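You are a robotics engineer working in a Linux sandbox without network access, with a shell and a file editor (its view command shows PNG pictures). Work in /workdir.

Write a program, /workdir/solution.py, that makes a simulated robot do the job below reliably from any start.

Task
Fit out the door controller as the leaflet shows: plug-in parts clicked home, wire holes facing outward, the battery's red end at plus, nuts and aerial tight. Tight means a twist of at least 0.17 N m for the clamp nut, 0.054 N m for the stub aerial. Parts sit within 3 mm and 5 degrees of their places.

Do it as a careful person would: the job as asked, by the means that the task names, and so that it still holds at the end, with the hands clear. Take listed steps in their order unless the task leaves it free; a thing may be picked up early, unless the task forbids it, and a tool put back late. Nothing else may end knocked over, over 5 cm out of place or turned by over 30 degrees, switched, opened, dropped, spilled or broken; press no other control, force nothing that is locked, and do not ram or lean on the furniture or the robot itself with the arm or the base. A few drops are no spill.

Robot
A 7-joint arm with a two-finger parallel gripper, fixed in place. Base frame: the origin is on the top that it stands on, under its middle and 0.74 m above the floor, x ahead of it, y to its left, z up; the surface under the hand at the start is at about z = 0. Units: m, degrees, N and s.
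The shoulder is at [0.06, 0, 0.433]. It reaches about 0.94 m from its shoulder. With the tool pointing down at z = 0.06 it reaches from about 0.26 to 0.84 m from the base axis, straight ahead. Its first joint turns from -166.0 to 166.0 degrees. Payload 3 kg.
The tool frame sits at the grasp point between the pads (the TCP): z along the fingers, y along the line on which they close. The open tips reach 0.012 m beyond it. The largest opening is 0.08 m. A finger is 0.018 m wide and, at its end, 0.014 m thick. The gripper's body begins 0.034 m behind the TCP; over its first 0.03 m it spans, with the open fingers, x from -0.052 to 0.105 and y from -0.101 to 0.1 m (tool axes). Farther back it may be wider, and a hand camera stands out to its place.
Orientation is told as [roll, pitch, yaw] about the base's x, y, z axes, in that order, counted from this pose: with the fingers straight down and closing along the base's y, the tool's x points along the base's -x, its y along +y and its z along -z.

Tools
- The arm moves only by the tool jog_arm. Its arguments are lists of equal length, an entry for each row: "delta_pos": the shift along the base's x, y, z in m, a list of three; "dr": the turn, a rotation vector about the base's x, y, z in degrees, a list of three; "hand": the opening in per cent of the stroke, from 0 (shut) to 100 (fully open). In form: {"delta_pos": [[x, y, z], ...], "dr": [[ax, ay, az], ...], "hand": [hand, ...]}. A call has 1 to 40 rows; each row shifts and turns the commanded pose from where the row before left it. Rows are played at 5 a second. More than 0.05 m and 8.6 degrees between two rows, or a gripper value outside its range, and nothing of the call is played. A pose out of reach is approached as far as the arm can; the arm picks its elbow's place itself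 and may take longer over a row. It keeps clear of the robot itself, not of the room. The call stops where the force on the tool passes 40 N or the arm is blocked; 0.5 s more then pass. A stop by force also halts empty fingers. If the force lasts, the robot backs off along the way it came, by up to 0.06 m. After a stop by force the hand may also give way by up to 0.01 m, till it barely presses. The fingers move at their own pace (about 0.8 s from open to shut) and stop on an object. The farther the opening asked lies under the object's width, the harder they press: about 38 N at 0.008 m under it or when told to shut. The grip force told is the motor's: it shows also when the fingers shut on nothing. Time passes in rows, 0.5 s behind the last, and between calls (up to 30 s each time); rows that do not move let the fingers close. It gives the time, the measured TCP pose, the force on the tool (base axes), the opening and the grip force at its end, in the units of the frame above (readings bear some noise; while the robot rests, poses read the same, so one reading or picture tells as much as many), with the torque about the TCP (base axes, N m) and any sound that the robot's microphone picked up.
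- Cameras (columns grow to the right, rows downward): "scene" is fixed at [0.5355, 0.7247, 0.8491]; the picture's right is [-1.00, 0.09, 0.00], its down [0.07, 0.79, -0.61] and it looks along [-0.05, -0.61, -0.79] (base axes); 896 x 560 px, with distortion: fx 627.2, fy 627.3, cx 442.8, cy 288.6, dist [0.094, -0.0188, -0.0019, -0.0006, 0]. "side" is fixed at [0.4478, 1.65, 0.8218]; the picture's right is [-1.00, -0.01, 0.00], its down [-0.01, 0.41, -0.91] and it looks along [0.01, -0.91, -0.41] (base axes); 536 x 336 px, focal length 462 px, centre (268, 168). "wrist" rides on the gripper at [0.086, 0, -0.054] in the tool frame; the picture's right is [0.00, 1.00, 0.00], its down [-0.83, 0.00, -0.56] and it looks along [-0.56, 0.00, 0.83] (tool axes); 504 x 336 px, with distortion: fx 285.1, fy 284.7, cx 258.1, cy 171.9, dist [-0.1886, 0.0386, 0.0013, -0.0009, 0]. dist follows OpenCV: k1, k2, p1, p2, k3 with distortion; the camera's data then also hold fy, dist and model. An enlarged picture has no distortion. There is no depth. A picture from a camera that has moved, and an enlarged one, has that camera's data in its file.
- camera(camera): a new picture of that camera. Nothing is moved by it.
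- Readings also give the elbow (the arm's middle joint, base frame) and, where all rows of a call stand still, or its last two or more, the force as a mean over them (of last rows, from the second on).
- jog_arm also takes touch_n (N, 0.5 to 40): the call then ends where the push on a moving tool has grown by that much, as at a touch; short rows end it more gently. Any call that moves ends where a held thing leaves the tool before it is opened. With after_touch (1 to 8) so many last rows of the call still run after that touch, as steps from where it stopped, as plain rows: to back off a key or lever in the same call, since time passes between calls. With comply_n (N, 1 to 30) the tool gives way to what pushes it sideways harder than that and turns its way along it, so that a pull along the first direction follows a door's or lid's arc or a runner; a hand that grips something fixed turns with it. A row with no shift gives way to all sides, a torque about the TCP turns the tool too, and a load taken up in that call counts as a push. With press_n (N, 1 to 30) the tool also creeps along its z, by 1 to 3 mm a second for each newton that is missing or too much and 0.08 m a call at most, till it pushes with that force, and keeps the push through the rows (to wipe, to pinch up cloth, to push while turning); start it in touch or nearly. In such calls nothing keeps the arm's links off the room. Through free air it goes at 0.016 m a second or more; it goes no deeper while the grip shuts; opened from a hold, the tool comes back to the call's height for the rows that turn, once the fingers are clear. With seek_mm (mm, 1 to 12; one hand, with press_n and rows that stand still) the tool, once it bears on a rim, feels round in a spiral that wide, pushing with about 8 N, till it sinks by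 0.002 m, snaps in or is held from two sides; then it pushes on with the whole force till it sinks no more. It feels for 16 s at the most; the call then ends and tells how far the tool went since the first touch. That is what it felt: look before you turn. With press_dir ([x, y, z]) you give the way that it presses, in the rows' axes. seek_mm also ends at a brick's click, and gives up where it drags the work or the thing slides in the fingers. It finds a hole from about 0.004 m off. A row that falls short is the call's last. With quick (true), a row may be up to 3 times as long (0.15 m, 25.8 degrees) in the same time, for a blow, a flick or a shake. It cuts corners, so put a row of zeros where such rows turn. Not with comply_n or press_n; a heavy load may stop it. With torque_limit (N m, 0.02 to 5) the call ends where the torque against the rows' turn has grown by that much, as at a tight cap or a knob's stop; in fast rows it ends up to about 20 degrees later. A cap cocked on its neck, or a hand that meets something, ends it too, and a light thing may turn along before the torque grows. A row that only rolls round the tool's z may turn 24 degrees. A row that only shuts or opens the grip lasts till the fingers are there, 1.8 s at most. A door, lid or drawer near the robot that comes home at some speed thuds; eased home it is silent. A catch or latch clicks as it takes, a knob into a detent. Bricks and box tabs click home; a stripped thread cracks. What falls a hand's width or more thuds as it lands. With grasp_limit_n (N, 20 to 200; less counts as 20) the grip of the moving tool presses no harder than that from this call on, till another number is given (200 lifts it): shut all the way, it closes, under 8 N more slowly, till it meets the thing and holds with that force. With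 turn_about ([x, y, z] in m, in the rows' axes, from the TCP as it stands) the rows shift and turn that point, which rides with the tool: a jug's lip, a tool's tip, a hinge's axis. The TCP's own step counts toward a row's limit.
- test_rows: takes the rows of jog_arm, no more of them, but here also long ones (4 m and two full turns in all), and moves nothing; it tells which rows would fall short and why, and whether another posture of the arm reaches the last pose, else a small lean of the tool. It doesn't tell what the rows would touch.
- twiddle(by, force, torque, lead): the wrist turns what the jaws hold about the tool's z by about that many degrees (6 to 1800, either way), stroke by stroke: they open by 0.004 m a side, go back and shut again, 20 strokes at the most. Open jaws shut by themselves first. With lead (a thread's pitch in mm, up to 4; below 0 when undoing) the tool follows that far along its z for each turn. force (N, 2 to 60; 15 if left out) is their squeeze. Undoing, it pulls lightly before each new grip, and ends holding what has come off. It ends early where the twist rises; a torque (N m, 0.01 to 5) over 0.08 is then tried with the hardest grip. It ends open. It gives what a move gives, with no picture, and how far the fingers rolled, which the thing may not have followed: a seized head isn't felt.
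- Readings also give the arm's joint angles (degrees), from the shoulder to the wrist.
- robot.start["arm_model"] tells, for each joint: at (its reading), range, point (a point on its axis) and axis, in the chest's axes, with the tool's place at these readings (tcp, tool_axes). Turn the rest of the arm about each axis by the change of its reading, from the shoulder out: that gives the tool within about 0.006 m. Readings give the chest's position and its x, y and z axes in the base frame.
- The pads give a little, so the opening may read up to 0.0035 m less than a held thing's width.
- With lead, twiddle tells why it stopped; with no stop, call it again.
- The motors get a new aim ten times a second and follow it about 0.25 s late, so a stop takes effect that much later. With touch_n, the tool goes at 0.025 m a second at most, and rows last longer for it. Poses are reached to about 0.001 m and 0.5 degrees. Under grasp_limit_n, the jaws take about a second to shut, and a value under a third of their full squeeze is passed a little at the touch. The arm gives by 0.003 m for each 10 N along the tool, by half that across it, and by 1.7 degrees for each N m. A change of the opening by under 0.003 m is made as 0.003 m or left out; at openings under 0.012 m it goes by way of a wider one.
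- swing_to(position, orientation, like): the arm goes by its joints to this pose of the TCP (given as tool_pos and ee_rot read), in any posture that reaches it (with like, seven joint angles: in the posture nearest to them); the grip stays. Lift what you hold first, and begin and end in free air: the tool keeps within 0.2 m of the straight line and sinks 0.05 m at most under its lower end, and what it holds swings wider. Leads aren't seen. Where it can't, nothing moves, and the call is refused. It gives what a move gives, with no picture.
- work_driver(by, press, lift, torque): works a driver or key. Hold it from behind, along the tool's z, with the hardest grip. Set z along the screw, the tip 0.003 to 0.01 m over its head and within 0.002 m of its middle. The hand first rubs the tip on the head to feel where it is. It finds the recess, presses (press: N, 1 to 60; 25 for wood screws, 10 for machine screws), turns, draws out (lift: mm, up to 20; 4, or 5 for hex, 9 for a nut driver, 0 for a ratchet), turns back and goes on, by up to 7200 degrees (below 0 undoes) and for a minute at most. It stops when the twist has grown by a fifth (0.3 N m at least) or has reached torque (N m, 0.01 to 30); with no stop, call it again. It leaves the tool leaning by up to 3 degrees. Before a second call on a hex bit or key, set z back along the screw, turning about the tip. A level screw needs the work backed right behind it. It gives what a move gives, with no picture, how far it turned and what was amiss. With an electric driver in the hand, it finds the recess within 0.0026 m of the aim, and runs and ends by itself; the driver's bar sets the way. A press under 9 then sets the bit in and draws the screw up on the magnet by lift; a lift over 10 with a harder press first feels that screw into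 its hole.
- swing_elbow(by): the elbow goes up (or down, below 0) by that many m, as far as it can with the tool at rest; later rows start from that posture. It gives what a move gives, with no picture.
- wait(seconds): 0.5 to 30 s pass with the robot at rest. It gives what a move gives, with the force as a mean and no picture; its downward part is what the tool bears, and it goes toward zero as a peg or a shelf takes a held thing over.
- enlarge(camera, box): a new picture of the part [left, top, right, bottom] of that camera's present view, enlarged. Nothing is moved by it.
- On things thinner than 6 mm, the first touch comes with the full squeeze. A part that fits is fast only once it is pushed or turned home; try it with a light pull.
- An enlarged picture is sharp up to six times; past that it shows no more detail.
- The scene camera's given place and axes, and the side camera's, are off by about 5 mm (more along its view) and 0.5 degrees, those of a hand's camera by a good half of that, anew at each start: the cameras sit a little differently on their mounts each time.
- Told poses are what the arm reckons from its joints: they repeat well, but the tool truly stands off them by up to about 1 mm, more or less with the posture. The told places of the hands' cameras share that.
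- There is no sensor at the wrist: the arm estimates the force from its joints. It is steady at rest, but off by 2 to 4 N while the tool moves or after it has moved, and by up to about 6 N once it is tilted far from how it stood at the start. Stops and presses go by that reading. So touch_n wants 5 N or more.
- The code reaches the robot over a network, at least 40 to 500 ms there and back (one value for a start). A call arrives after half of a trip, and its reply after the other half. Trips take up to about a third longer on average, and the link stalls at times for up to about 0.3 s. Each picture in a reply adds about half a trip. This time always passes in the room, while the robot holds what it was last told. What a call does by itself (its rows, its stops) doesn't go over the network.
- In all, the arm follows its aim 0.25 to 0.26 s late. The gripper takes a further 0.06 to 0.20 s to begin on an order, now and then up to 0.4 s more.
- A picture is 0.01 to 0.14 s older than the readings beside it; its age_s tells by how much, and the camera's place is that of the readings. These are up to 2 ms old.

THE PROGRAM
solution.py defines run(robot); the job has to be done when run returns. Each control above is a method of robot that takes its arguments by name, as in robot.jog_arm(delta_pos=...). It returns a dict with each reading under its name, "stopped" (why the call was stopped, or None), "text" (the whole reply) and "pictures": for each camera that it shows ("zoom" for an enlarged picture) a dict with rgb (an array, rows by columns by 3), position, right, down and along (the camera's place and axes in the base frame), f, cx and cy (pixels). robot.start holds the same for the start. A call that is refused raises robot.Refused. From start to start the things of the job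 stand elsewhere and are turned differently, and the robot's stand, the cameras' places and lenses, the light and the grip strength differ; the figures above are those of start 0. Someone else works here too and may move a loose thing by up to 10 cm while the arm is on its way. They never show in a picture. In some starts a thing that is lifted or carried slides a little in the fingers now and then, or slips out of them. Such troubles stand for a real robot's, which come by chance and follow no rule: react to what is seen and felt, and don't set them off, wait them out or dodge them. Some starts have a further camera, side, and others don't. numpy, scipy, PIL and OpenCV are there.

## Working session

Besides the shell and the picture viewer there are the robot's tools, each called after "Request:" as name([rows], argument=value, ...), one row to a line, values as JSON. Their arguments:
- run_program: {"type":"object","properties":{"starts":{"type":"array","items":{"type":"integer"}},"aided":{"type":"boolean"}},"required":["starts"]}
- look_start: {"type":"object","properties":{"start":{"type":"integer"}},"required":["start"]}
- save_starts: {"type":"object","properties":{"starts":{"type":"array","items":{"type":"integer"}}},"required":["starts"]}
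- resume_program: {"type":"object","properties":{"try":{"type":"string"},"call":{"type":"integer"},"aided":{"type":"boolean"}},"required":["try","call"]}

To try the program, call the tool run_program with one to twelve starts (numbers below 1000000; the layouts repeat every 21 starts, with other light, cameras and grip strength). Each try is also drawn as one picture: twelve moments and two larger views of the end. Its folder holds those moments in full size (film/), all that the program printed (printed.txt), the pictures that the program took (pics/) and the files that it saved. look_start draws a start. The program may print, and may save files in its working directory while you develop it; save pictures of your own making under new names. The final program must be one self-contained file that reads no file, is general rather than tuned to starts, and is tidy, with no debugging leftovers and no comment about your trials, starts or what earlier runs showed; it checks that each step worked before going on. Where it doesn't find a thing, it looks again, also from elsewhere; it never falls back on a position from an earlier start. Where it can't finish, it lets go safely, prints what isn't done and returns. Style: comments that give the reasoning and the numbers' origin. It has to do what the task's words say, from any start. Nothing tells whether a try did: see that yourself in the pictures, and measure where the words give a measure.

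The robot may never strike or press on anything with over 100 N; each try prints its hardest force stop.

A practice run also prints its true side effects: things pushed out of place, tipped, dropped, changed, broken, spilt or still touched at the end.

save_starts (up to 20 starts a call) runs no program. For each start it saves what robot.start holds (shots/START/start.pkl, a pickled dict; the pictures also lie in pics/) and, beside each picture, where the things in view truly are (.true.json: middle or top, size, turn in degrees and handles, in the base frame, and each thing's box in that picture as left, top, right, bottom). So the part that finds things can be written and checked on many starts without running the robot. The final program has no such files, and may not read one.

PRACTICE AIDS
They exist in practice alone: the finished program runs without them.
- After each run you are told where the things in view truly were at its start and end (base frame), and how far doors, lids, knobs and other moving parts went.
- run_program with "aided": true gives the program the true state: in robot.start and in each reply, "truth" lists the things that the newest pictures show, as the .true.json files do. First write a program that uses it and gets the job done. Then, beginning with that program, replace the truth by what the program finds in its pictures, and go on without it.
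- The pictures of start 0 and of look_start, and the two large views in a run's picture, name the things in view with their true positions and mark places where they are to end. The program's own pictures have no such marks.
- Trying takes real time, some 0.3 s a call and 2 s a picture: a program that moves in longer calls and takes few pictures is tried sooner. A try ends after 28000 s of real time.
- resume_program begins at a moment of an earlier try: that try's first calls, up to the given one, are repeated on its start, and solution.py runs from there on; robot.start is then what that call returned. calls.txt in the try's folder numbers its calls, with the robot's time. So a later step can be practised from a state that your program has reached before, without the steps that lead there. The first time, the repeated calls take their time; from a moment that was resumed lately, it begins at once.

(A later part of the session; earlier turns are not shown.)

```bash
cd /workdir && cat src/c_vision.py src/d_kinematics.py src/e_room.py
```

```text
# ---------------------------------------------------------------- pictures and fitting shapes to them

class View:
    """An undistorted picture and the camera's pose (x right, y down, z along)."""

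    def __init__(self, rgb, f, centre, T):
        self.rgb, self.f, self.centre, self.T = rgb, f, np.asarray(centre, float), T
        self.size = np.array(rgb.shape[1::-1])
        self.told, self.blockers, self._edges = T, [], None

    @property
    def eye(self):
        return self.T[:3, 3]

    def project(self, points):
        c = (np.asarray(points) - self.eye) @ self.T[:3, :3]
        return c[..., :2] / np.maximum(c[..., 2:], 1e-3) * self.f + self.centre

    def shows(self, points, border=2):
        uv = self.project(points)
        return ((uv >= border) & (uv <= self.size - 1 - border)).all(-1)

    def scale(self, point):
        """Pixels per metre at a point."""
        return self.f / max((point - self.eye) @ self.T[:3, 2], 0.02)

    def rays(self, uv):
        xy = (np.asarray(uv, float) - self.centre) / self.f
        return np.concatenate([xy, np.ones_like(xy[..., :1])], -1) @ self.T[:3, :3].T

    def on_level(self, uv, z):
        ray = self.rays(uv)
        return self.eye + ray * (z - self.eye[2]) / ray[..., 2:]

    @property
    def edges(self):
        """Edge points to a fraction of a pixel: place, unit normal and a weight from 0 to 1."""
        if self._edges is None:
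            smooth = cv2.GaussianBlur(self.rgb.astype(np.float32), (0, 0), 1.0)
            gx, gy = cv2.Sobel(smooth, -1, 1, 0, scale=0.125), cv2.Sobel(smooth, -1, 0, 1, scale=0.125)
            xx, yy, xy = (gx * gx).mean(2), (gy * gy).mean(2), (gx * gy).mean(2)
            strength = np.sqrt((xx + yy + np.hypot(xx - yy, 2 * xy)) / 2)
            # Grain sets the floor; soft shadows on bright ground stay under the part that grows with brightness.
            floor = 2.0 * np.percentile(strength[::3, ::3], 35) + 0.35 + 0.006 * smooth.mean(2)
            v, u = np.nonzero(strength[2:-2, 2:-2] > floor[2:-2, 2:-2])
            v, u = v + 2, u + 2
            angle = 0.5 * np.arctan2(2 * xy[v, u], xx[v, u] - yy[v, u])
            n = np.c_[np.cos(angle), np.sin(angle)]
            here = strength[v, u]
            ahead, behind, far_ahead, far_behind = (
                ndimage.map_coordinates(strength, [v + s * n[:, 1], u + s * n[:, 0]], order=1) for s in (1, -1, 3, -3))
            # A shadow's slope is wide, an edge's narrow; and sharpening leaves faint echoes beside a strong edge.
            rise = here - np.minimum(far_ahead, far_behind)
            strongest = cv2.dilate(strength, np.ones((7, 7), np.uint8))[v, u]
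            peak = (here > ahead) & (here >= behind) & (rise > 0.8 * floor[v, u]) & (here > 0.22 * strongest)
            offset = 0.5 * (ahead - behind) / np.maximum(2 * here - ahead - behind, 1e-6)
            place = np.c_[u, v] + offset[:, None] * n
            weight = 1 - 0.7 * floor[v, u] / np.maximum(rise, 1e-6)
            self._edges = place[peak], n[peak], weight[peak]
        return self._edges


def match(shape, T, view, index, sigma):
    """Shares the picture's edge points out among the strokes `index`, within about sigma (m).

    Gives per stroke the edge length found and its mean offset (both in m), and the
    derivative of that offset by a nudge of T.
    """
    points, strokes = apply(T, shape.points[index]), shape.strokes[index] @ T[:3, :3].T
    uv = view.project(points)
    span = view.project(points + strokes / 2) - view.project(points - strokes / 2)
    length, along = np.linalg.norm(span, axis=1), unit(span)
    normal = along[:, ::-1] * [-1, 1]
    scale = view.scale(points.mean(0))
    s = max(sigma * scale, 0.6)
    place, n, weight = view.edges
    near = np.flatnonzero(((place > uv.min(0) - 3 * s - 9) & (place < uv.max(0) + 3 * s + 9)).all(1))
    every = int(np.clip(s / 1.5, 1, 5))
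    near = near[::every]
    place, n, weight = place[near], n[near], weight[near] * every
    # The direction is searched together with the place, as a doubled angle since an edge has no sense.
    reach = length.max() / 2 + 3 * s

    def key(p, m):
        return np.c_[p, 0.9 * reach * (m[:, 0] ** 2 - m[:, 1] ** 2), 1.8 * reach * m[:, 0] * m[:, 1]]

    _, j = cKDTree(key(uv, normal)).query(key(place, n), k=5, distance_upper_bound=1.2 * reach)
    i, slot = np.nonzero(j < len(uv))
    j = j[i, slot]
    d = place[i] - uv[j]
    across, beyond = (d * normal[j]).sum(1), np.maximum(np.abs((d * along[j]).sum(1)) - length[j] / 2, 0)
    skew = (n[i] * along[j]).sum(1) / (0.12 + 0.1 * min(sigma / MM, 1.5))
    fit = np.exp(-0.5 * ((across / s) ** 2 + (beyond / (0.5 * s)) ** 2 + skew ** 2))
    share = weight[i] * fit / (np.bincount(i, fit, len(place))[i] + 0.2)
    found = np.bincount(j, share, len(uv))
    offset = np.bincount(j, share * across, len(uv)) / np.maximum(found, 1e-9)
    c = (points - view.eye) @ view.T[:3, :3]
    pull = np.c_[normal, -(normal * c[:, :2]).sum(1) / c[:, 2]] * (view.f / scale / c[:, 2:]) @ view.T[:3, :3].T
    return found / scale, offset / scale, np.c_[pull, np.cross(points - T[:3, 3], pull)], length / scale


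def evidence(shape, T, view, index, sigma):
    """The normal equations that one view gives for a nudge of T (sigma in mm)."""
    if len(index) < 4:
        return np.zeros((6, 6)), np.zeros(6)
    found, offset, J, length = match(shape, T, view, index, sigma * MM)
    # Each 4 mm of edge counts as one measurement that is good to sigma.
    weighted = J.T * np.minimum(found, 1.5 * length) / (4 * MM) / (sigma * MM) ** 2
    return weighted @ J, weighted @ offset


def belief(shift, tilt, yaw):
    """The information matrix of a pose known to `shift` mm, `tilt` degrees out of level and `yaw` degrees."""
    return np.diag(np.r_[np.full(3, shift * MM), np.radians([tilt, tilt, yaw])] ** -2.0)


def refine(shape, T, views, sigmas, prior=None, blockers=()):
    """Moves the shape onto the edges in the views, from coarse to fine (sigmas in mm).

    prior is (pose, information matrix). Gives the pose and the information that the views hold on it.
    """
    info, seen_at, sight = np.zeros((6, 6)), None, None
    lever = np.repeat([1, shape.radius], 3)
    for sigma in sigmas:
        if seen_at is None or np.abs(difference(T, seen_at) * lever).max() > 1.2 * MM:
            sight, seen_at = [shape.visible(T, view, blockers) for view in views], T
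        sums = [evidence(shape, T, view, index, sigma) for view, index in zip(views, sight)]
        info, pull = sum(s[0] for s in sums), sum(s[1] for s in sums)
        A = info + np.diag(lever / (4 * sigma * MM)) ** 2
        if prior is not None:
            A, pull = A + prior[1], pull + prior[1] @ difference(prior[0], T)
        T = nudged(T, np.linalg.solve(A, pull))
    return T, info


# ---------------------------------------------------------------- the arm's joints

# Link lengths of the arm (a Franka Panda), as the joint axes in robot.start["arm_model"] give them.
UPPER_ARM, FOREARM, ELBOW_OFFSET, WRIST_OFFSET, WRIST_TO_TCP = 0.316, 0.384, 0.0825, 0.088, 0.207
BALL = 0.06
DOWN = np.diag([-1.0, 1.0, -1.0])


def spin(axis, degrees):
    """Rotation matrices about a coordinate axis (0, 1, 2) for an array of angles."""
    c, s = np.cos(np.radians(degrees)), np.sin(np.radians(degrees))
    R = np.zeros(np.shape(degrees) + (3, 3))
    i, j = (axis + 1) % 3, (axis + 2) % 3
    R[..., axis, axis], R[..., i, i], R[..., j, j], R[..., j, i], R[..., i, j] = 1, c, c, s, -s
    return R


class Joints:
    """Forward and inverse kinematics for arrays of postures (degrees, as the robot tells them)."""

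    def __init__(self, start):
        model = start['arm_model']
        self.low, self.high = np.array(model['range'], float).T
        self.shoulder = np.add(start['chest position'], model['point'][1])

    def chain(self, q):
        """The TCP pose, and the centres of balls that cover the arm from the elbow (first five) to the flange."""
        q = np.moveaxis(np.asarray(q, float), -1, 0)
        upper = spin(2, q[0]) @ spin(1, q[1]) @ spin(2, q[2])
        elbow = self.shoulder + upper @ [ELBOW_OFFSET, 0, UPPER_ARM]
        lower = upper @ spin(1, q[3])
        wrist = elbow + lower @ [-ELBOW_OFFSET, 0, FOREARM]
        fore = lower @ spin(2, q[4])
        last = fore @ spin(1, q[5])
        T = np.zeros(q.shape[1:] + (4, 4))
        T[..., :3, :3] = last @ spin(2, q[6])
        T[..., :3, 3] = wrist + last @ [-WRIST_OFFSET, 0, WRIST_TO_TCP]
        T[..., 3, 3] = 1
        balls = [elbow + lower @ d for d in ([0, 0.05, 0], [0, -0.05, 0], [-ELBOW_OFFSET, 0, 0.09], [-ELBOW_OFFSET, 0, 0.17])]
        balls += [wrist + fore @ d for d in ([0, 0.05, -0.11], [0, 0.07, 0], [0, 0, 0])]
        balls += [T[..., :3, 3] - d * T[..., :3, 2] for d in (0.235, 0.17)]
        return T, np.stack(balls, -2)

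    def self_gap(self, q, T, balls):
        """How far wrist and hand stay from the robot's own column and shoulder, and the hand from the forearm."""
        hand = place(T, HAND_OUTLINE)
        points = np.concatenate([hand, balls[..., 4:, :]], -2) - self.shoulder
        radius = np.r_[np.zeros(len(HAND_OUTLINE)), np.full(balls.shape[-2] - 4, BALL)]
        # The column is 0.06 m in radius and widens to its foot; the shoulder sticks out 0.13 m to both sides.
        column = np.linalg.norm(points - Z * points[..., 2:].clip(-0.4, 0), axis=-1) - np.interp(points[..., 2], [-0.31, -0.18], [0.085, 0.062])
        axis = spin(2, q[..., 0])[..., None, :, 1]
        centre = axis * (points * axis).sum(-1, keepdims=True).clip(-0.07, 0.07) + Z * points[..., 2:].clip(-0.04, 0)
        shoulder = np.linalg.norm(points - centre, axis=-1) - BALL
        forearm = np.linalg.norm(hand[..., None, :] - balls[..., None, 2:6, :], axis=-1) - BALL
        return np.minimum((np.minimum(column, shoulder) - radius).min(-1), forearm.min((-1, -2)))

    def strain(self, q):
        """A cost that is low for natural postures, and high near a joint's end or a stretched elbow (27 degrees)."""
        spare = np.minimum(q - np.maximum(self.low, [-999, -999, -999, 27, -999, -999, -999]), self.high - q)
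        # An elbow out to the side or far back sweeps through room that the camera has not seen.
        astray = (np.sin(np.radians(q[..., 1])) * np.sin(np.radians(q[..., 2]))) ** 2 + (np.minimum(q[..., 1] + 35, 0) / 45) ** 2
        return (np.maximum(1 - spare / 18, 0) ** 2).sum(-1) + 0.5 * astray + 0.05 * (q[..., 2] / 90) ** 2 + 0.05 * (q[..., 4] / 90) ** 2

    def postures(self, T, step=10.0):
        """For n TCP poses, the postures (n, m, 7) that reach them, the last joint sampled; NaN where none does."""
        q7 = np.arange(self.low[6] + 4, self.high[6], step)
        last = T[:, None, :3, :3] @ spin(2, -q7)
        to_wrist = T[:, None, :3, 3] - last @ [-WRIST_OFFSET, 0, WRIST_TO_TCP] - self.shoulder
        a, b = np.hypot(UPPER_ARM, ELBOW_OFFSET), np.hypot(FOREARM, ELBOW_OFFSET)
        with np.errstate(invalid='ignore', divide='ignore'):
            # The elbow's angle follows from the distance between shoulder and wrist centre.
            q4 = (np.arccos(((to_wrist ** 2).sum(-1) - a * a - b * b) / (2 * a * b))
                  + np.arctan2(ELBOW_OFFSET, UPPER_ARM) + np.arctan2(ELBOW_OFFSET, FOREARM))
            # That same line, in the forearm's axes and in those of the last link, gives joints 5 and 6.
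            u = ELBOW_OFFSET * (np.cos(q4) - 1) - UPPER_ARM * np.sin(q4)
            w = ELBOW_OFFSET * np.sin(q4) + UPPER_ARM * np.cos(q4) + FOREARM
            seen = np.einsum('nmij,nmi->nmj', last, to_wrist)
            q5 = np.arcsin(-seen[..., 1] / u)
            q5 = np.concatenate([q5, np.where(q5 > 0, np.pi, -np.pi) - q5], 1)
            q4, u, w, seen, last = (np.concatenate([v, v], 1) for v in (q4, u, w, seen, last))
            q6 = np.arctan2(u * np.cos(q5), w) - np.arctan2(seen[..., 0], seen[..., 2])
            q4, q5, q6 = np.degrees([q4, q5, (q6 + np.pi / 2) % (2 * np.pi) - np.pi / 2])
            upper = last @ spin(1, -q6) @ spin(2, -q5) @ spin(1, -q4)
            q1, q2, q3 = np.degrees([np.arctan2(upper[..., 1, 2], upper[..., 0, 2]), np.arccos(upper[..., 2, 2]),
                                     np.arctan2(upper[..., 2, 1], -upper[..., 2, 0])])
            q = np.stack([q1, q2, q3, q4, q5, q6, np.broadcast_to(np.tile(q7, 2), q1.shape)], -1)
            # The shoulder reaches the same pose bent the other way.
            other = q * [1, -1, 1, 1, 1, 1, 1] - 180 * np.sign(q) * [1, 0, 1, 0, 0, 0, 0]
            q = np.concatenate([q, other], 1)
            q[~((q > self.low) & (q < self.high)).all(-1)] = np.nan
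        return q


# ---------------------------------------------------------------- what is in the hand's way

class Room:
    """The height of everything on the table, on a 1 mm grid round `centre`.

    A height map has no overhangs, so wherever the hand is free it can also rise straight up.
    """

    CELLS, UNIT = 1400, 0.1 * MM

    def __init__(self, joints, centre, things=(), heights=None, lid=0.0):
        self.joints, self.centre = joints, np.asarray(centre)[:2]
        self.origin = self.centre - self.CELLS * MM / 2
        self.heights = np.zeros((self.CELLS, self.CELLS), np.int16) if heights is None else heights.copy()
        self.spread = {0: self.heights}
        # The lid is the height of whatever may stand anywhere without being known.
        self.lid = lid
        for shape, T in things:
            for piece in shape.pieces:
                self.stamp(piece, T)

    def with_things(self, things, lid=0.0):
        return Room(self.joints, self.centre, things, self.heights, lid)

    def spots(self, every=1):
        """The middles of the cells, at their heights."""
        x, y = np.meshgrid(*(self.origin[:, None] + (np.arange(0, self.CELLS, every) + 0.5) * MM), indexing='ij')
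        return np.stack([x, y, self.heights[::every, ::every] * self.UNIT], -1)

    def stamp(self, piece, T):
        corners = (apply(T, piece.corners)[:, :2] - self.origin) / MM
        (i0, j0), (i1, j1) = np.clip([np.floor(corners.min(0)), np.ceil(corners.max(0))], 0, self.CELLS).astype(int)
        x, y = self.origin[0] + (np.arange(i0, i1)[:, None] + 0.5) * MM, self.origin[1] + (np.arange(j0, j1) + 0.5) * MM
        top, bottom = np.full((i1 - i0, j1 - j0), 2.0), np.full((i1 - i0, j1 - j0), -2.0)
        for a, b, c, d in piece.planes @ inv(T):
            level = -(a * x + b * y + d) / (c if abs(c) > 1e-6 else 1e-6)
            top, bottom = (np.minimum(top, level), bottom) if c > -1e-6 else (top, np.maximum(bottom, level))
        patch = self.heights[i0:i1, j0:j1]
        patch[:] = np.maximum(patch, np.where(top >= bottom, top / self.UNIT, 0))

    def height(self, points, margin=0):
        """The greatest height within `margin` mm of each point."""
        if margin not in self.spread:
            size = 2 * margin + 1
            disc = cv2.getStructuringElement(cv2.MORPH_ELLIPSE if margin < 9 else cv2.MORPH_RECT, (size, size))
            self.spread[margin] = cv2.dilate(self.heights, disc)
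        cell = ((points[..., :2] - self.origin) / MM).astype(np.int32).clip(0, self.CELLS - 1)
        return self.spread[margin][cell[..., 0], cell[..., 1]] * self.UNIT

    def gap(self, T, points, margin):
        """For each pose, how far the points carried by it stay above everything within `margin` mm of them."""
        batches = (place(T[i:i + 200], points) for i in range(0, len(T), 200))
        gaps = [(p[..., 2] - np.maximum(self.height(p, margin), self.lid)).min(-1) for p in batches]
        return np.concatenate(gaps) if gaps else np.zeros(0)

    def arm_gap(self, q):
        """How far the arm stays from the room and from itself."""
        if 'balls' not in self.spread:
            coarse = self.heights.reshape(self.CELLS // 10, 10, -1, 10).max((1, 3)) * self.UNIT
            distance = np.maximum(np.hypot(*np.mgrid[-8:9, -8:9]) * 0.01 - 0.02, 0)
            cap = np.sqrt(np.maximum(BALL ** 2 - distance ** 2, 0))
            self.spread['balls'] = ndimage.grey_dilation(coarse, footprint=distance <= BALL, structure=cap, mode='nearest')
        T, balls = self.joints.chain(q)
        cell = ((balls[..., :2] - self.origin) / 0.01).astype(int).clip(0, self.CELLS // 10 - 1)
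        above = (balls[..., 2] - np.maximum(self.spread['balls'][cell[..., 0], cell[..., 1]], self.lid + BALL)).min(-1)
        return np.minimum(above, self.joints.self_gap(q, T, balls))

    def reach(self, T, near=None, step=10.0):
        """The best posture for each TCP pose and its cost (infinite if none is free); `near` favours short moves."""
        q = self.joints.postures(T, step)
        cost = np.nan_to_num(self.joints.strain(q), nan=np.inf)
        if near is not None:
            way = np.abs(q - near)
            cost = cost + np.nan_to_num(way.max(-1) / 250 + way.sum(-1) / 1500)
        # Only the cheapest dozen of each pose are worth the test for collisions.
        order = np.argsort(cost, 1)[:, :12]
        q, cost = np.take_along_axis(q, order[..., None], 1), np.take_along_axis(cost, order, 1)
        real = np.isfinite(cost)
        gap = self.arm_gap(q[real])
        cost[real] += np.where(gap > 0.008, 0.5 * np.maximum(1 - gap / 0.035, 0), np.inf)
        best = cost.argmin(1)
        return q[np.arange(len(T)), best], cost[np.arange(len(T)), best]

    def way_is_free(self, q0, q1, load):
        """Whether hand, load (points in the tool's frame) and arm stay clear while the joints run evenly from q0 to q1."""
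        share = np.linspace(0, 1, int(np.abs(q1 - q0).max() / 1.5) + 3)[:, None]
        q = q0 + share * (q1 - q0)
        T = self.joints.chain(q)[0]
        p = T[:, :3, 3]
        # swing_to takes this direct way only while the tool stays near the straight line and does not sink.
        off_line = np.linalg.norm(p - p[0] - share * (p[-1] - p[0]), axis=1).max()
        if off_line > 0.16 or p[:, 2].min() < min(p[0, 2], p[-1, 2]) - 0.035:
            return False
        # The ends may be as tight as they are; away from them the way has to be wide.
        from_end = np.minimum(np.abs(q - q0).max(1), np.abs(q - q1).max(1))
        points = np.vstack([HAND_SKIN, load])
        tight, wide = T[from_end <= 4], T[from_end > 4]
        return ((self.gap(tight, points, 4) > 0.003).all() and (self.gap(wide, points, 15) > 0.02).all()
                and (self.arm_gap(q) > np.minimum(0.001 * from_end, 0.01)).all())

    def route(self, q0, q1, load):
        """The postures to swing through from q0 to q1: straight if that is free, else up, over and down."""
        nodes = [q0, q1]
        ends = self.joints.chain(np.array(nodes))[0]
        for rise in (0.05, 0.13, 0.25):
            for q, T in zip((q0, q1), ends):
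                found, cost = self.reach(shifted(T, rise * Z)[None], q, 4.0)
                nodes += [found[0]] if np.isfinite(cost[0]) else []
        # Easy postures with the hand 0.4 m over the table, 0.42 m out, join whatever else cannot be joined.
        bearings = np.degrees(np.arctan2(*(ends[:, 1::-1, 3] - self.joints.shoulder[1::-1]).T))
        nodes += [np.array([bearing, -15, 0, 140, 0, 55, roll]) for bearing, roll in
                  zip(np.linspace(*bearings, 3), np.linspace(q0[6], q1[6], 3))]
        nodes += [(q0 + nodes[-3]) / 2, (q1 + nodes[-1]) / 2]
        nodes = np.array(nodes)
        seconds = 1 + np.abs(nodes[:, None] - nodes).max(-1) / 40
        free = {}
        while True:
            time, before = dijkstra(seconds, indices=0, return_predecessors=True)
            if not np.isfinite(time[1]):
                return None
            way = [1]
            while way[0] != 0:
                way.insert(0, before[way[0]])
            for a, b in zip(way, way[1:]):
                if (a, b) not in free:
                    free[a, b] = self.way_is_free(nodes[a], nodes[b], load)
                if not free[a, b]:
                    seconds[a, b] = np.inf
                    break
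            else:
                return nodes[way[1:]]

    def in_sight(self, eyes, points, clear=0.03):
        """Which eyes have a free line to which points (the two broadcast), not counting its last `clear` m."""
        way = eyes - points
        along = clear + np.linspace(0, 1, 30) ** 1.7 * (np.linalg.norm(way, axis=-1, keepdims=True) - clear)
        line = points[..., None, :] + unit(way)[..., None, :] * along[..., None]
        past_robot = np.linalg.norm(line[..., :2] - self.joints.shoulder[:2], axis=-1) > 0.09
        return ((line[..., 2] > self.height(line, 4)) & past_robot).all(-1)
```

```bash
cd /workdir && cat src/f_arm.py src/g_board.py src/i_table.py
```

```text
# ---------------------------------------------------------------- moving and taking pictures

class Trouble(Exception):
    """A step did not go as planned."""


STROKE = 0.08


class Arm:
    """The robot's controls in terms of poses, with the latest readings."""

    def __init__(self, robot):
        self.robot, self.joints = robot, Joints(robot.start)
        self.read(robot.start)
        self.asked = self.opening
        lens = robot.start['pictures']['wrist']
        self.lens = np.array([[lens['f'], 0, lens['cx']], [0, lens.get('fy', lens['f']), lens['cy']], [0, 0, 1]])
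        self.distortion, self.frame = np.array(lens.get('dist', np.zeros(5)), float), np.array(lens['rgb'].shape[1::-1])
        self.mount = inv(self.T) @ self.told_camera(lens)
        self.correction = pose()
        self.load = np.zeros((0, 3))

    @staticmethod
    def told_camera(picture):
        U, _, V = np.linalg.svd(np.array([picture['right'], picture['down'], picture['along']]).T)
        return pose(picture['position'], U @ V)

    def read(self, reply):
        self.reply = reply
        self.T = pose(reply['tool_pos'], Rotation.from_euler('xyz', reply['ee_rot'], degrees=True).as_matrix() @ DOWN)
        self.q, self.opening, self.force = np.array(reply['joint angles']), reply['opening'], np.array(reply['ft_force'])
        return reply

    def rows(self, steps, **options):
        """Plays rows of (shift, turn in radians) at the opening last asked for."""
        steps = np.asarray(steps, float)
        hand = float(np.clip(100 * self.asked / STROKE, 0, 100))
        return self.read(self.robot.jog_arm(delta_pos=steps[:, :3].tolist(), dr=np.degrees(steps[:, 3:]).tolist(),
                                            hand=[hand] * len(steps), **options))

    def slide(self, T, speed=0.1, **options):
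        """A straight move. Gives why it stopped early, or None."""
        step = difference(T, self.T)
        # Five rows a second, and at most 6 degrees in a row.
        count = int(np.clip(np.ceil(max(np.linalg.norm(step[:3]) * 5 / speed, np.degrees(np.linalg.norm(step[3:])) / 6)), 1, 40))
        return self.rows([step / count] * count, **options)['stopped']

    def jaws(self, opening, **options):
        self.asked = opening
        self.rows([np.zeros(6)], **options)

    def travel(self, room, T, q):
        """Through free air to the TCP pose T, in the posture q."""
        load = np.vstack([fingers(self.opening, FINGER_SKIN[::3]), self.load])
        way = room.route(self.q, q, load)
        if way is None:
            raise Trouble('no free way for the arm')
        for k, posture in enumerate(way):
            goal = T if k == len(way) - 1 else self.joints.chain(posture)[0]
            angles = Rotation.from_matrix(goal[:3, :3] @ DOWN).as_euler('xyz', degrees=True)
            try:
                self.read(self.robot.swing_to(position=goal[:3, 3].tolist(), orientation=angles.tolist(), like=posture.tolist()))
            except self.robot.Refused as refusal:
                raise Trouble(f'the arm refused a swing: {refusal}') from None
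            if self.reply['stopped']:
                raise Trouble(f'stopped on the way: {self.reply["stopped"]}')

    def pixel(self, point):
        """Where a point lies in the wrist camera's raw picture, and its distance along the view."""
        c = apply(inv(self.T @ self.mount @ self.correction), point)
        if c[2] < 0.02 or np.hypot(c[0], c[1]) > 1.3 * c[2]:
            return np.full(2, -1.0), c[2]
        return cv2.projectPoints(c[None], np.zeros(3), np.zeros(3), self.lens, self.distortion)[0].ravel(), c[2]

    def photo(self, point, radius):
        """An enlarged picture of a ball round a point."""
        centre, distance = self.pixel(point)
        # Past six times an enlargement shows no more.
        size = self.frame * np.clip(2 * radius * self.lens[1, 1] / max(distance, 0.02) / self.frame[1], 1 / 6, 1)
        return self.enlarge(np.clip(centre - size / 2, 0, self.frame - size), size)

    def quarters(self):
        """All that the wrist camera sees, in four pictures that overlap a little."""
        return [self.enlarge(0.46 * self.frame * corner, 0.54 * self.frame) for corner in itertools.product((0, 1), repeat=2)]

    def enlarge(self, corner, size):
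        box = np.r_[corner, corner + size].round().astype(int).tolist()
        picture = self.robot.enlarge(camera='wrist', box=box)['pictures']['zoom']
        # The robot counts pixels from the picture's corner, this program from the first pixel's middle.
        view = View(picture['rgb'], picture['f'], [picture['cx'] - 0.5, picture['cy'] - 0.5], self.told_camera(picture))
        view.told, view.T = view.T, view.T @ self.correction
        view.blockers = [(FINGER, self.T @ side @ pose(Y * self.opening / 2)) for side in TWO_WAYS]
        return view

    def look_at(self, room, point, distance, earlier=(), apart_by=35.0, steepest=45.0, rolls=()):
        """Brings the wrist camera to face a point, from a direction at least `apart_by` degrees from the `earlier` ones.

        rolls are earlier directions of the picture's right, which the new one has to differ from. Tells whether it got there.
        """
        rays = [Z] + [turn(Z, a) @ turn(Y, tilt) @ Z for tilt in (20, 33, 45) if tilt <= steepest for a in range(0, 360, 30)]
        rays = np.array([r for r in rays if all(r @ unit(e) < np.cos(np.radians(apart_by)) for e in earlier)]).reshape(-1, 3)
        cameras = []
        for far in distance * np.array([1.0, 1.25, 1.6]):
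            # What stands beside the point must not hide the point's surroundings either.
            round_it = point + 0.015 * np.array([Z / 2, X, Y, -X, -Y])[:, None]
            clear = room.in_sight(point + far * rays, round_it).sum(0)
            for ray in rays[clear >= max(clear.max(initial=0) - 1, 2)]:
                right = unit(np.cross(Y, ray))
                facing = np.c_[right, np.cross(-ray, right), -ray]
                cameras += [pose(point + far * ray, facing @ spin(2, roll)) for roll in range(0, 360, 30)]
        cameras = np.array([c for c in cameras if all(c[:3, 0] @ r < 0.55 for r in rolls)]).reshape(-1, 4, 4)
        T = cameras @ inv(self.mount)
        free = (room.gap(T, np.vstack([HAND_OUTLINE, fingers(STROKE, FINGER.corners), self.load]), 15) > 0.04) & (T[:, 2, 2] < -0.4)
        T, cameras = T[free], cameras[free]
        q, cost = room.reach(T, self.q, 15.0)
        cost += 1.2 * (np.linalg.norm(cameras[:, :3, 3] - point, axis=1) / distance - 1)
        for k in np.argsort(cost)[:6]:
            if np.isfinite(cost[k]):
                try:
                    self.travel(room, T[k], q[k])
                    return True
                except Trouble:
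                    if self.reply['stopped']:
                        raise
        return False


# ---------------------------------------------------------------- finding the board and truing the camera

def outline(view, points):
    """The filled outline of a convex body in a picture, ready for cv2 with four bits after the point."""
    return cv2.convexHull((view.project(points).clip(-3000, 3000) * 16).astype(np.int32))


def uncovered(view):
    """The pixels that the fingers leave free."""
    free = np.ones(view.rgb.shape[:2], np.uint8)
    for shape, T in view.blockers:
        cv2.fillConvexPoly(free, outline(view, apply(T, shape.middle + 1.08 * (shape.corners - shape.middle))), 0, shift=4)
    return free


def sample(view, image, points):
    """The values of an image, laid over the view's picture, at a grid of points; zero outside it."""
    uv = view.project(points).astype(np.float32)
    return cv2.remap(image, uv[..., 0], uv[..., 1], cv2.INTER_LINEAR)


def tones(rgb):
    """Brightness and greenness, as logarithms so that light and colour cast only add a constant."""
    r, g, b = np.moveaxis(np.log(np.asarray(rgb, np.float32) + 0.03), -1, 0)
    return np.stack([(r + g + b) / 3, 3 * (g - (r + b) / 2)], -1)


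def match_board(views, guess, cell, half_size, search, turns):
    """The board's pose whose plan, drawn from above, best matches the views. Gives it and the correlation."""
    half = (np.array(half_size) / cell).astype(int)
    plan = np.empty((*(8 * half[::-1]), 3), np.float32)
    plan[:] = COLOURS['mat']
    for piece in sorted(BOARD.pieces + CHASSIS.pieces, key=lambda p: p.high[2]):
        corners = cv2.convexHull(((piece.corners[:, :2] / cell + half) * 4 * 16 - 8).astype(np.int32))
        cv2.fillConvexPoly(plan, corners, COLOURS[piece.paint], shift=4)
    plan = tones(cv2.resize(plan, tuple(2 * half), interpolation=cv2.INTER_AREA))
    n = int(search / cell) + half.max()
    grid = np.stack([*np.meshgrid(*[(np.arange(-n, n) + 0.5) * cell] * 2), np.full((2 * n, 2 * n), 0.016)], -1)
    grid, total, weight = apply(guess, grid), 0, 1e-9
    for view in views:
        steepness = unit(view.eye - grid)[..., 2:].astype(np.float32)
        share = steepness ** 8 * sample(view, uncovered(view), grid)[..., None]
        smooth = cv2.GaussianBlur(view.rgb, (0, 0), max(0.4 * cell * view.f / view.eye[2], 0.5))
        total, weight = total + share * sample(view, smooth, grid) / 255, weight + share
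    top, found = tones(total / weight + 0.4 * (weight < 1e-8)), []
    for angle in turns:
        turned = cv2.warpAffine(top, cv2.getRotationMatrix2D((n - 0.5, n - 0.5), float(angle), 1), (2 * n, 2 * n), borderMode=cv2.BORDER_REPLICATE)
        _, score, _, corner = cv2.minMaxLoc(cv2.matchTemplate(turned, plan, cv2.TM_CCOEFF_NORMED))
        found.append((score, angle, *((corner + half - n) * cell)))
    score, angle, x, y = max(found)
    return guess @ pose(R=turn(Z, angle)) @ pose((x, y, 0)), score


def level(T):
    """The nearest pose with z straight up."""
    return pose(T[:3, 3], turn(Z, np.degrees(np.arctan2(T[1, 0] - T[0, 1], T[0, 0] + T[1, 1]))))


def calibrate(T, stations, correction):
    """Fits the chassis' pose and the wrist camera's true place on its mount together.

    Each station is a list of views from one pose of the camera; the stations differ in tilt and roll.
    """
    # The camera is told to be off by some 3 mm and 0.3 degrees; the chassis lies level.
    known = np.r_[np.full(3, 1 / 0.004), np.full(3, 1 / 0.006), 0, 0, 0, 1 / 0.001, 1 / 0.001, 0] ** 2
    # The arm's told pose is good to about 0.4 mm and 0.06 degrees only, however well a picture fits.
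    wobble = np.diag(np.repeat([0.0004, 0.001], 3) ** 2)
    for sigmas in ((5, 4, 3, 3, 2, 2, 2, 1.4, 1.4, 1, 1, 0.7), (2, 1.4, 1, 1, 0.7, 0.7, 0.5, 0.5), (0.7, 0.5, 0.5, 0.4, 0.3, 0.3, 0.25)):
        terms = []
        for views in stations:
            told = views[0].told
            for view in views:
                view.T = view.told @ correction
            seen, info = refine(CHASSIS, T, views, sigmas, (T, belief(15, 1.0, 5.0)))
            # Moving the camera is, to the picture, moving the chassis the other way.
            G = np.hstack([-np.kron(np.eye(2), told[:3, :3]), np.eye(6)])
            G[:3, 3:6] = np.cross(T[:3, 3] - views[0].eye, told[:3, :3].T).T
            terms.append((G, np.linalg.solve(np.eye(6) + info @ wobble, info), difference(seen, T)))
        trust = np.ones(len(stations))
        for _ in range(6):
            A = np.diag(known) + sum(w * G.T @ W @ G for w, (G, W, _) in zip(trust, terms))
            b = sum(w * G.T @ W @ d for w, (G, W, d) in zip(trust, terms))
            step = np.linalg.solve(A, b - known * np.r_[difference(correction, pose()), difference(T, level(T))])
            # A station whose fit went astray loses its say.
            trust = np.array([1 / (1 + (d - G @ step) @ W @ (d - G @ step) / 20) for G, W, d in terms])
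        correction, T = nudged(correction, step[:6]), nudged(T, step[6:])
    return level(T), correction


def agreement(shape, T, view, sigma, blockers=()):
    """The length of the shape's edges in sight, and how much of it the picture shows within sigma (mm)."""
    index = shape.visible(T, view, blockers)
    if len(index) < 4:
        return np.zeros(2)
    found, offset, _, length = match(shape, T, view, index, sigma * MM)
    return np.array([length.sum(), (np.minimum(found / 0.6, length) * np.exp(-0.5 * (offset / (1.5 * sigma * MM)) ** 2)).sum()])


def find_board(arm):
    """Looks round from high up, then at the chassis. Gives the board's pose to a few mm, and the views."""
    # The leaflet, 0.27 m high, is the tallest thing on the table; till it is found it may be anywhere.
    room = Room(arm.joints, (0.35, 0), [(PEDESTAL, pose())], lid=0.27)
    arm.asked = STROKE
    arm.slide(shifted(arm.T, Z * max(0.4 - arm.T[2, 3], 0)), 0.2)
    wide = []
    for bearings, reach in (((0, -55, 55), 0.42), ((25, -25, -80, 80), 0.52)):
        for bearing in bearings:
            T = pose(arm.joints.shoulder * [1, 1, 0], turn(Z, bearing)) @ pose((reach, 0, 0.47), turn(Y, 20) @ DOWN)
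            arm.travel(room, T, room.reach(T[None], arm.q)[0][0])
            wide.append(arm.enlarge(np.zeros(2), arm.frame))
        board, _ = match_board(wide, pose((0.35, 0, 0)), 6 * MM, (0.42, 0.18), 0.5, range(0, 360, 3))
        middle = apply(board, [0, 0, 0.02])
        if arm.look_at(room, middle, 0.4, steepest=20) or arm.look_at(room, middle, 0.4):
            board, score = match_board([arm.photo(middle, 0.13)], board, 1.5 * MM, (0.15, 0.09), 0.04, np.arange(-5, 5.1, 0.5))
            # The chassis' plan correlates by about 0.8 with its picture, and by far less with anything else.
            if score > 0.55:
                return board, wide + [arm.enlarge(np.zeros(2), arm.frame)]
    raise Trouble('the chassis is not to be seen')


# ---------------------------------------------------------------- the table from above

CELL = 3 * MM
# The cells of the plan in the board's frame, at about half the height of a part that lies on the table.
CELLS = np.stack([*np.meshgrid(np.arange(-220, 220) * CELL, np.arange(-160, 140) * CELL), np.full((300, 440), 0.012)], -1)


def disc(diameter):
    return cv2.getStructuringElement(cv2.MORPH_ELLIPSE, (int(diameter / CELL) | 1,) * 2)


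def sight(view, grid, room):
    """How well a view shows each cell: best from straight above, not at all behind the fingers or something tall."""
    coarse = room.in_sight(view.eye, grid[2::4, 2::4]).astype(np.uint8)
    free = cv2.resize(cv2.erode(coarse, None), grid.shape[1::-1], interpolation=cv2.INTER_NEAREST)
    return (unit(view.eye - grid)[..., 2] ** 4 * free * sample(view, uncovered(view), grid) * view.shows(grid, 4)).astype(np.float32)


def table_and_clutter(views, white, board, room):
    """The cells of the table top, and the height of loose cloth and other big coloured things on each cell."""
    grid = apply(board, CELLS * [1, 1, 0])
    weight, mat, plain = np.full(grid.shape[:2], 1e-9), 0, 0
    for view in views:
        share = sight(view, grid, room)
        shade = shades(sample(view, cv2.GaussianBlur(view.rgb, (0, 0), 1.5), grid) / white)
        green = (misfit(shade, 'mat') < 2.5) & (shade[..., 2] > 0.06)
        weight, mat, plain = weight + share, mat + share * green, plain + share * (green | (np.hypot(shade[..., 1], shade[..., 2]) < 0.16))
    mat = cv2.morphologyEx((mat > 0.5 * weight).astype(np.uint8), cv2.MORPH_OPEN, disc(0.03))
    table = cv2.fillConvexPoly(np.zeros_like(mat), cv2.convexHull(cv2.findNonZero(mat)), 1)
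    # No part is wide enough to hold a disc of 45 mm; the circuit board is green but known.
    coloured = (plain < 0.15 * weight) & (weight > 1e-6) & (room.height(grid, 8) < 0.015)
    heap = cv2.morphologyEx(cv2.morphologyEx(coloured.astype(np.uint8), cv2.MORPH_CLOSE, disc(0.01)), cv2.MORPH_OPEN, disc(0.045))
    # A heap of cloth is taken to rise twice as fast as it runs in from its rim, to 0.16 m at most.
    return cv2.erode(table, disc(0.02)) > 0, np.minimum(2 * CELL * cv2.distanceTransform(heap, cv2.DIST_L2, 5), 0.16)


def strange_edges(view, things):
    """An image that marks the edges which none of the known things explains."""
    scale = view.f / view.eye[2] * MM
    known = 1 - uncovered(view)
    for shape, T in things:
        if shape is BOARD:
            # The second piece is the label, whose print is no news.
            cv2.fillConvexPoly(known, outline(view, apply(T, shape.pieces[1].corners)), 1, shift=4)
            for piece in shape.pieces:
                for a, b in view.project(apply(T, piece.edges)).clip(-9000, 9000).astype(int).tolist():
                    cv2.line(known, a, b, 1)
        else:
            cv2.fillConvexPoly(known, outline(view, apply(T, shape.corners)), 1, shift=4)
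    u, v = view.edges[0].round().astype(int).T
    image = np.zeros(known.shape, np.float32)
    image[v, u] = view.edges[2] * scale * (cv2.dilate(known, np.ones((2 * int(2.5 * scale) + 1,) * 2, np.uint8))[v, u] == 0)
    return cv2.GaussianBlur(image, (0, 0), 1.5 * scale)


class Glance:
    """What a view shows on the cells of the plan, set against the things that never move."""

    def __init__(self, view, white, board, things, room):
        grid = apply(board, CELLS)
        grid[..., 2] = np.maximum(grid[..., 2], np.minimum(room.height(grid), 0.03))
        share = sight(view, grid, room)
        self.view, self.cells = view, np.nonzero(share)
        self.pixels = tuple(view.project(grid[self.cells]).round().astype(np.int16).T[::-1])
        shade, ground = backdrop(view, white, things, 2.5 * MM * view.f / view.eye[2])
        self.share, self.shade, self.ground = share[self.cells], shade[self.pixels], ground[self.pixels]
        # The folds of coloured cloth are edges too, but of no part.
        self.edges = strange_edges(view, things)[self.pixels] * (np.abs(self.shade[:, 1]) < 0.16)


def trace(kind, glances, others, likely):
    """A plan of how much each cell looks like a part of this kind, leaving out the other parts that are known.

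    likely weighs the cells by whether a part can lie there at all.
    """
    total, weight = np.zeros(CELLS.shape[:2]), np.full(CELLS.shape[:2], 0.02)
    for glance in glances:
        view = glance.view
        covered = np.zeros(view.rgb.shape[:2], np.uint8)
        for shape, T in others:
            cv2.fillConvexPoly(covered, outline(view, apply(T, shape.middle + (shape.corners - shape.middle) * (1 + 0.009 / shape.size))), 1, shift=4)
        # Grey, white and black parts hardly stand out from the board and its shadows, so their edges have to count too.
        found = np.maximum(likeness(glance.shade, glance.ground, kind.paint), 0) + 4 * kind.pale * glance.edges
        total[glance.cells] += glance.share * found * (1 - covered[glance.pixels])
        weight[glance.cells] += glance.share
    # A spot of the part's size counts, a wide patch such as a cloth does not.
    size, mean = 0.4 * kind.shape.radius / CELL, likely * total / weight
    return cv2.GaussianBlur(mean, (0, 0), size) - cv2.GaussianBlur(mean, (0, 0), 2.5 * size)


def find_leaflet(views, board):
    """The leaflet stands behind the board, facing it; its outline in the views tells just where."""
    flat = np.diag(np.array([0.03, 0.03, 1e-4, 1e-3, 1e-3, 0.07]) ** -2.0)
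    fits = []
    for x in (-0.04, 0, 0.04):
        guess = board @ pose((x, 0.19, 0))
        T = refine(LEAFLET, guess, views, (12, 12, 9, 9, 6, 6, 4, 4, 3, 3, 2, 2), (guess, flat))[0]
        fits.append((sum(agreement(LEAFLET, T, view, 2.0)[1] for view in views), x, T))
    return max(fits)[2]
```

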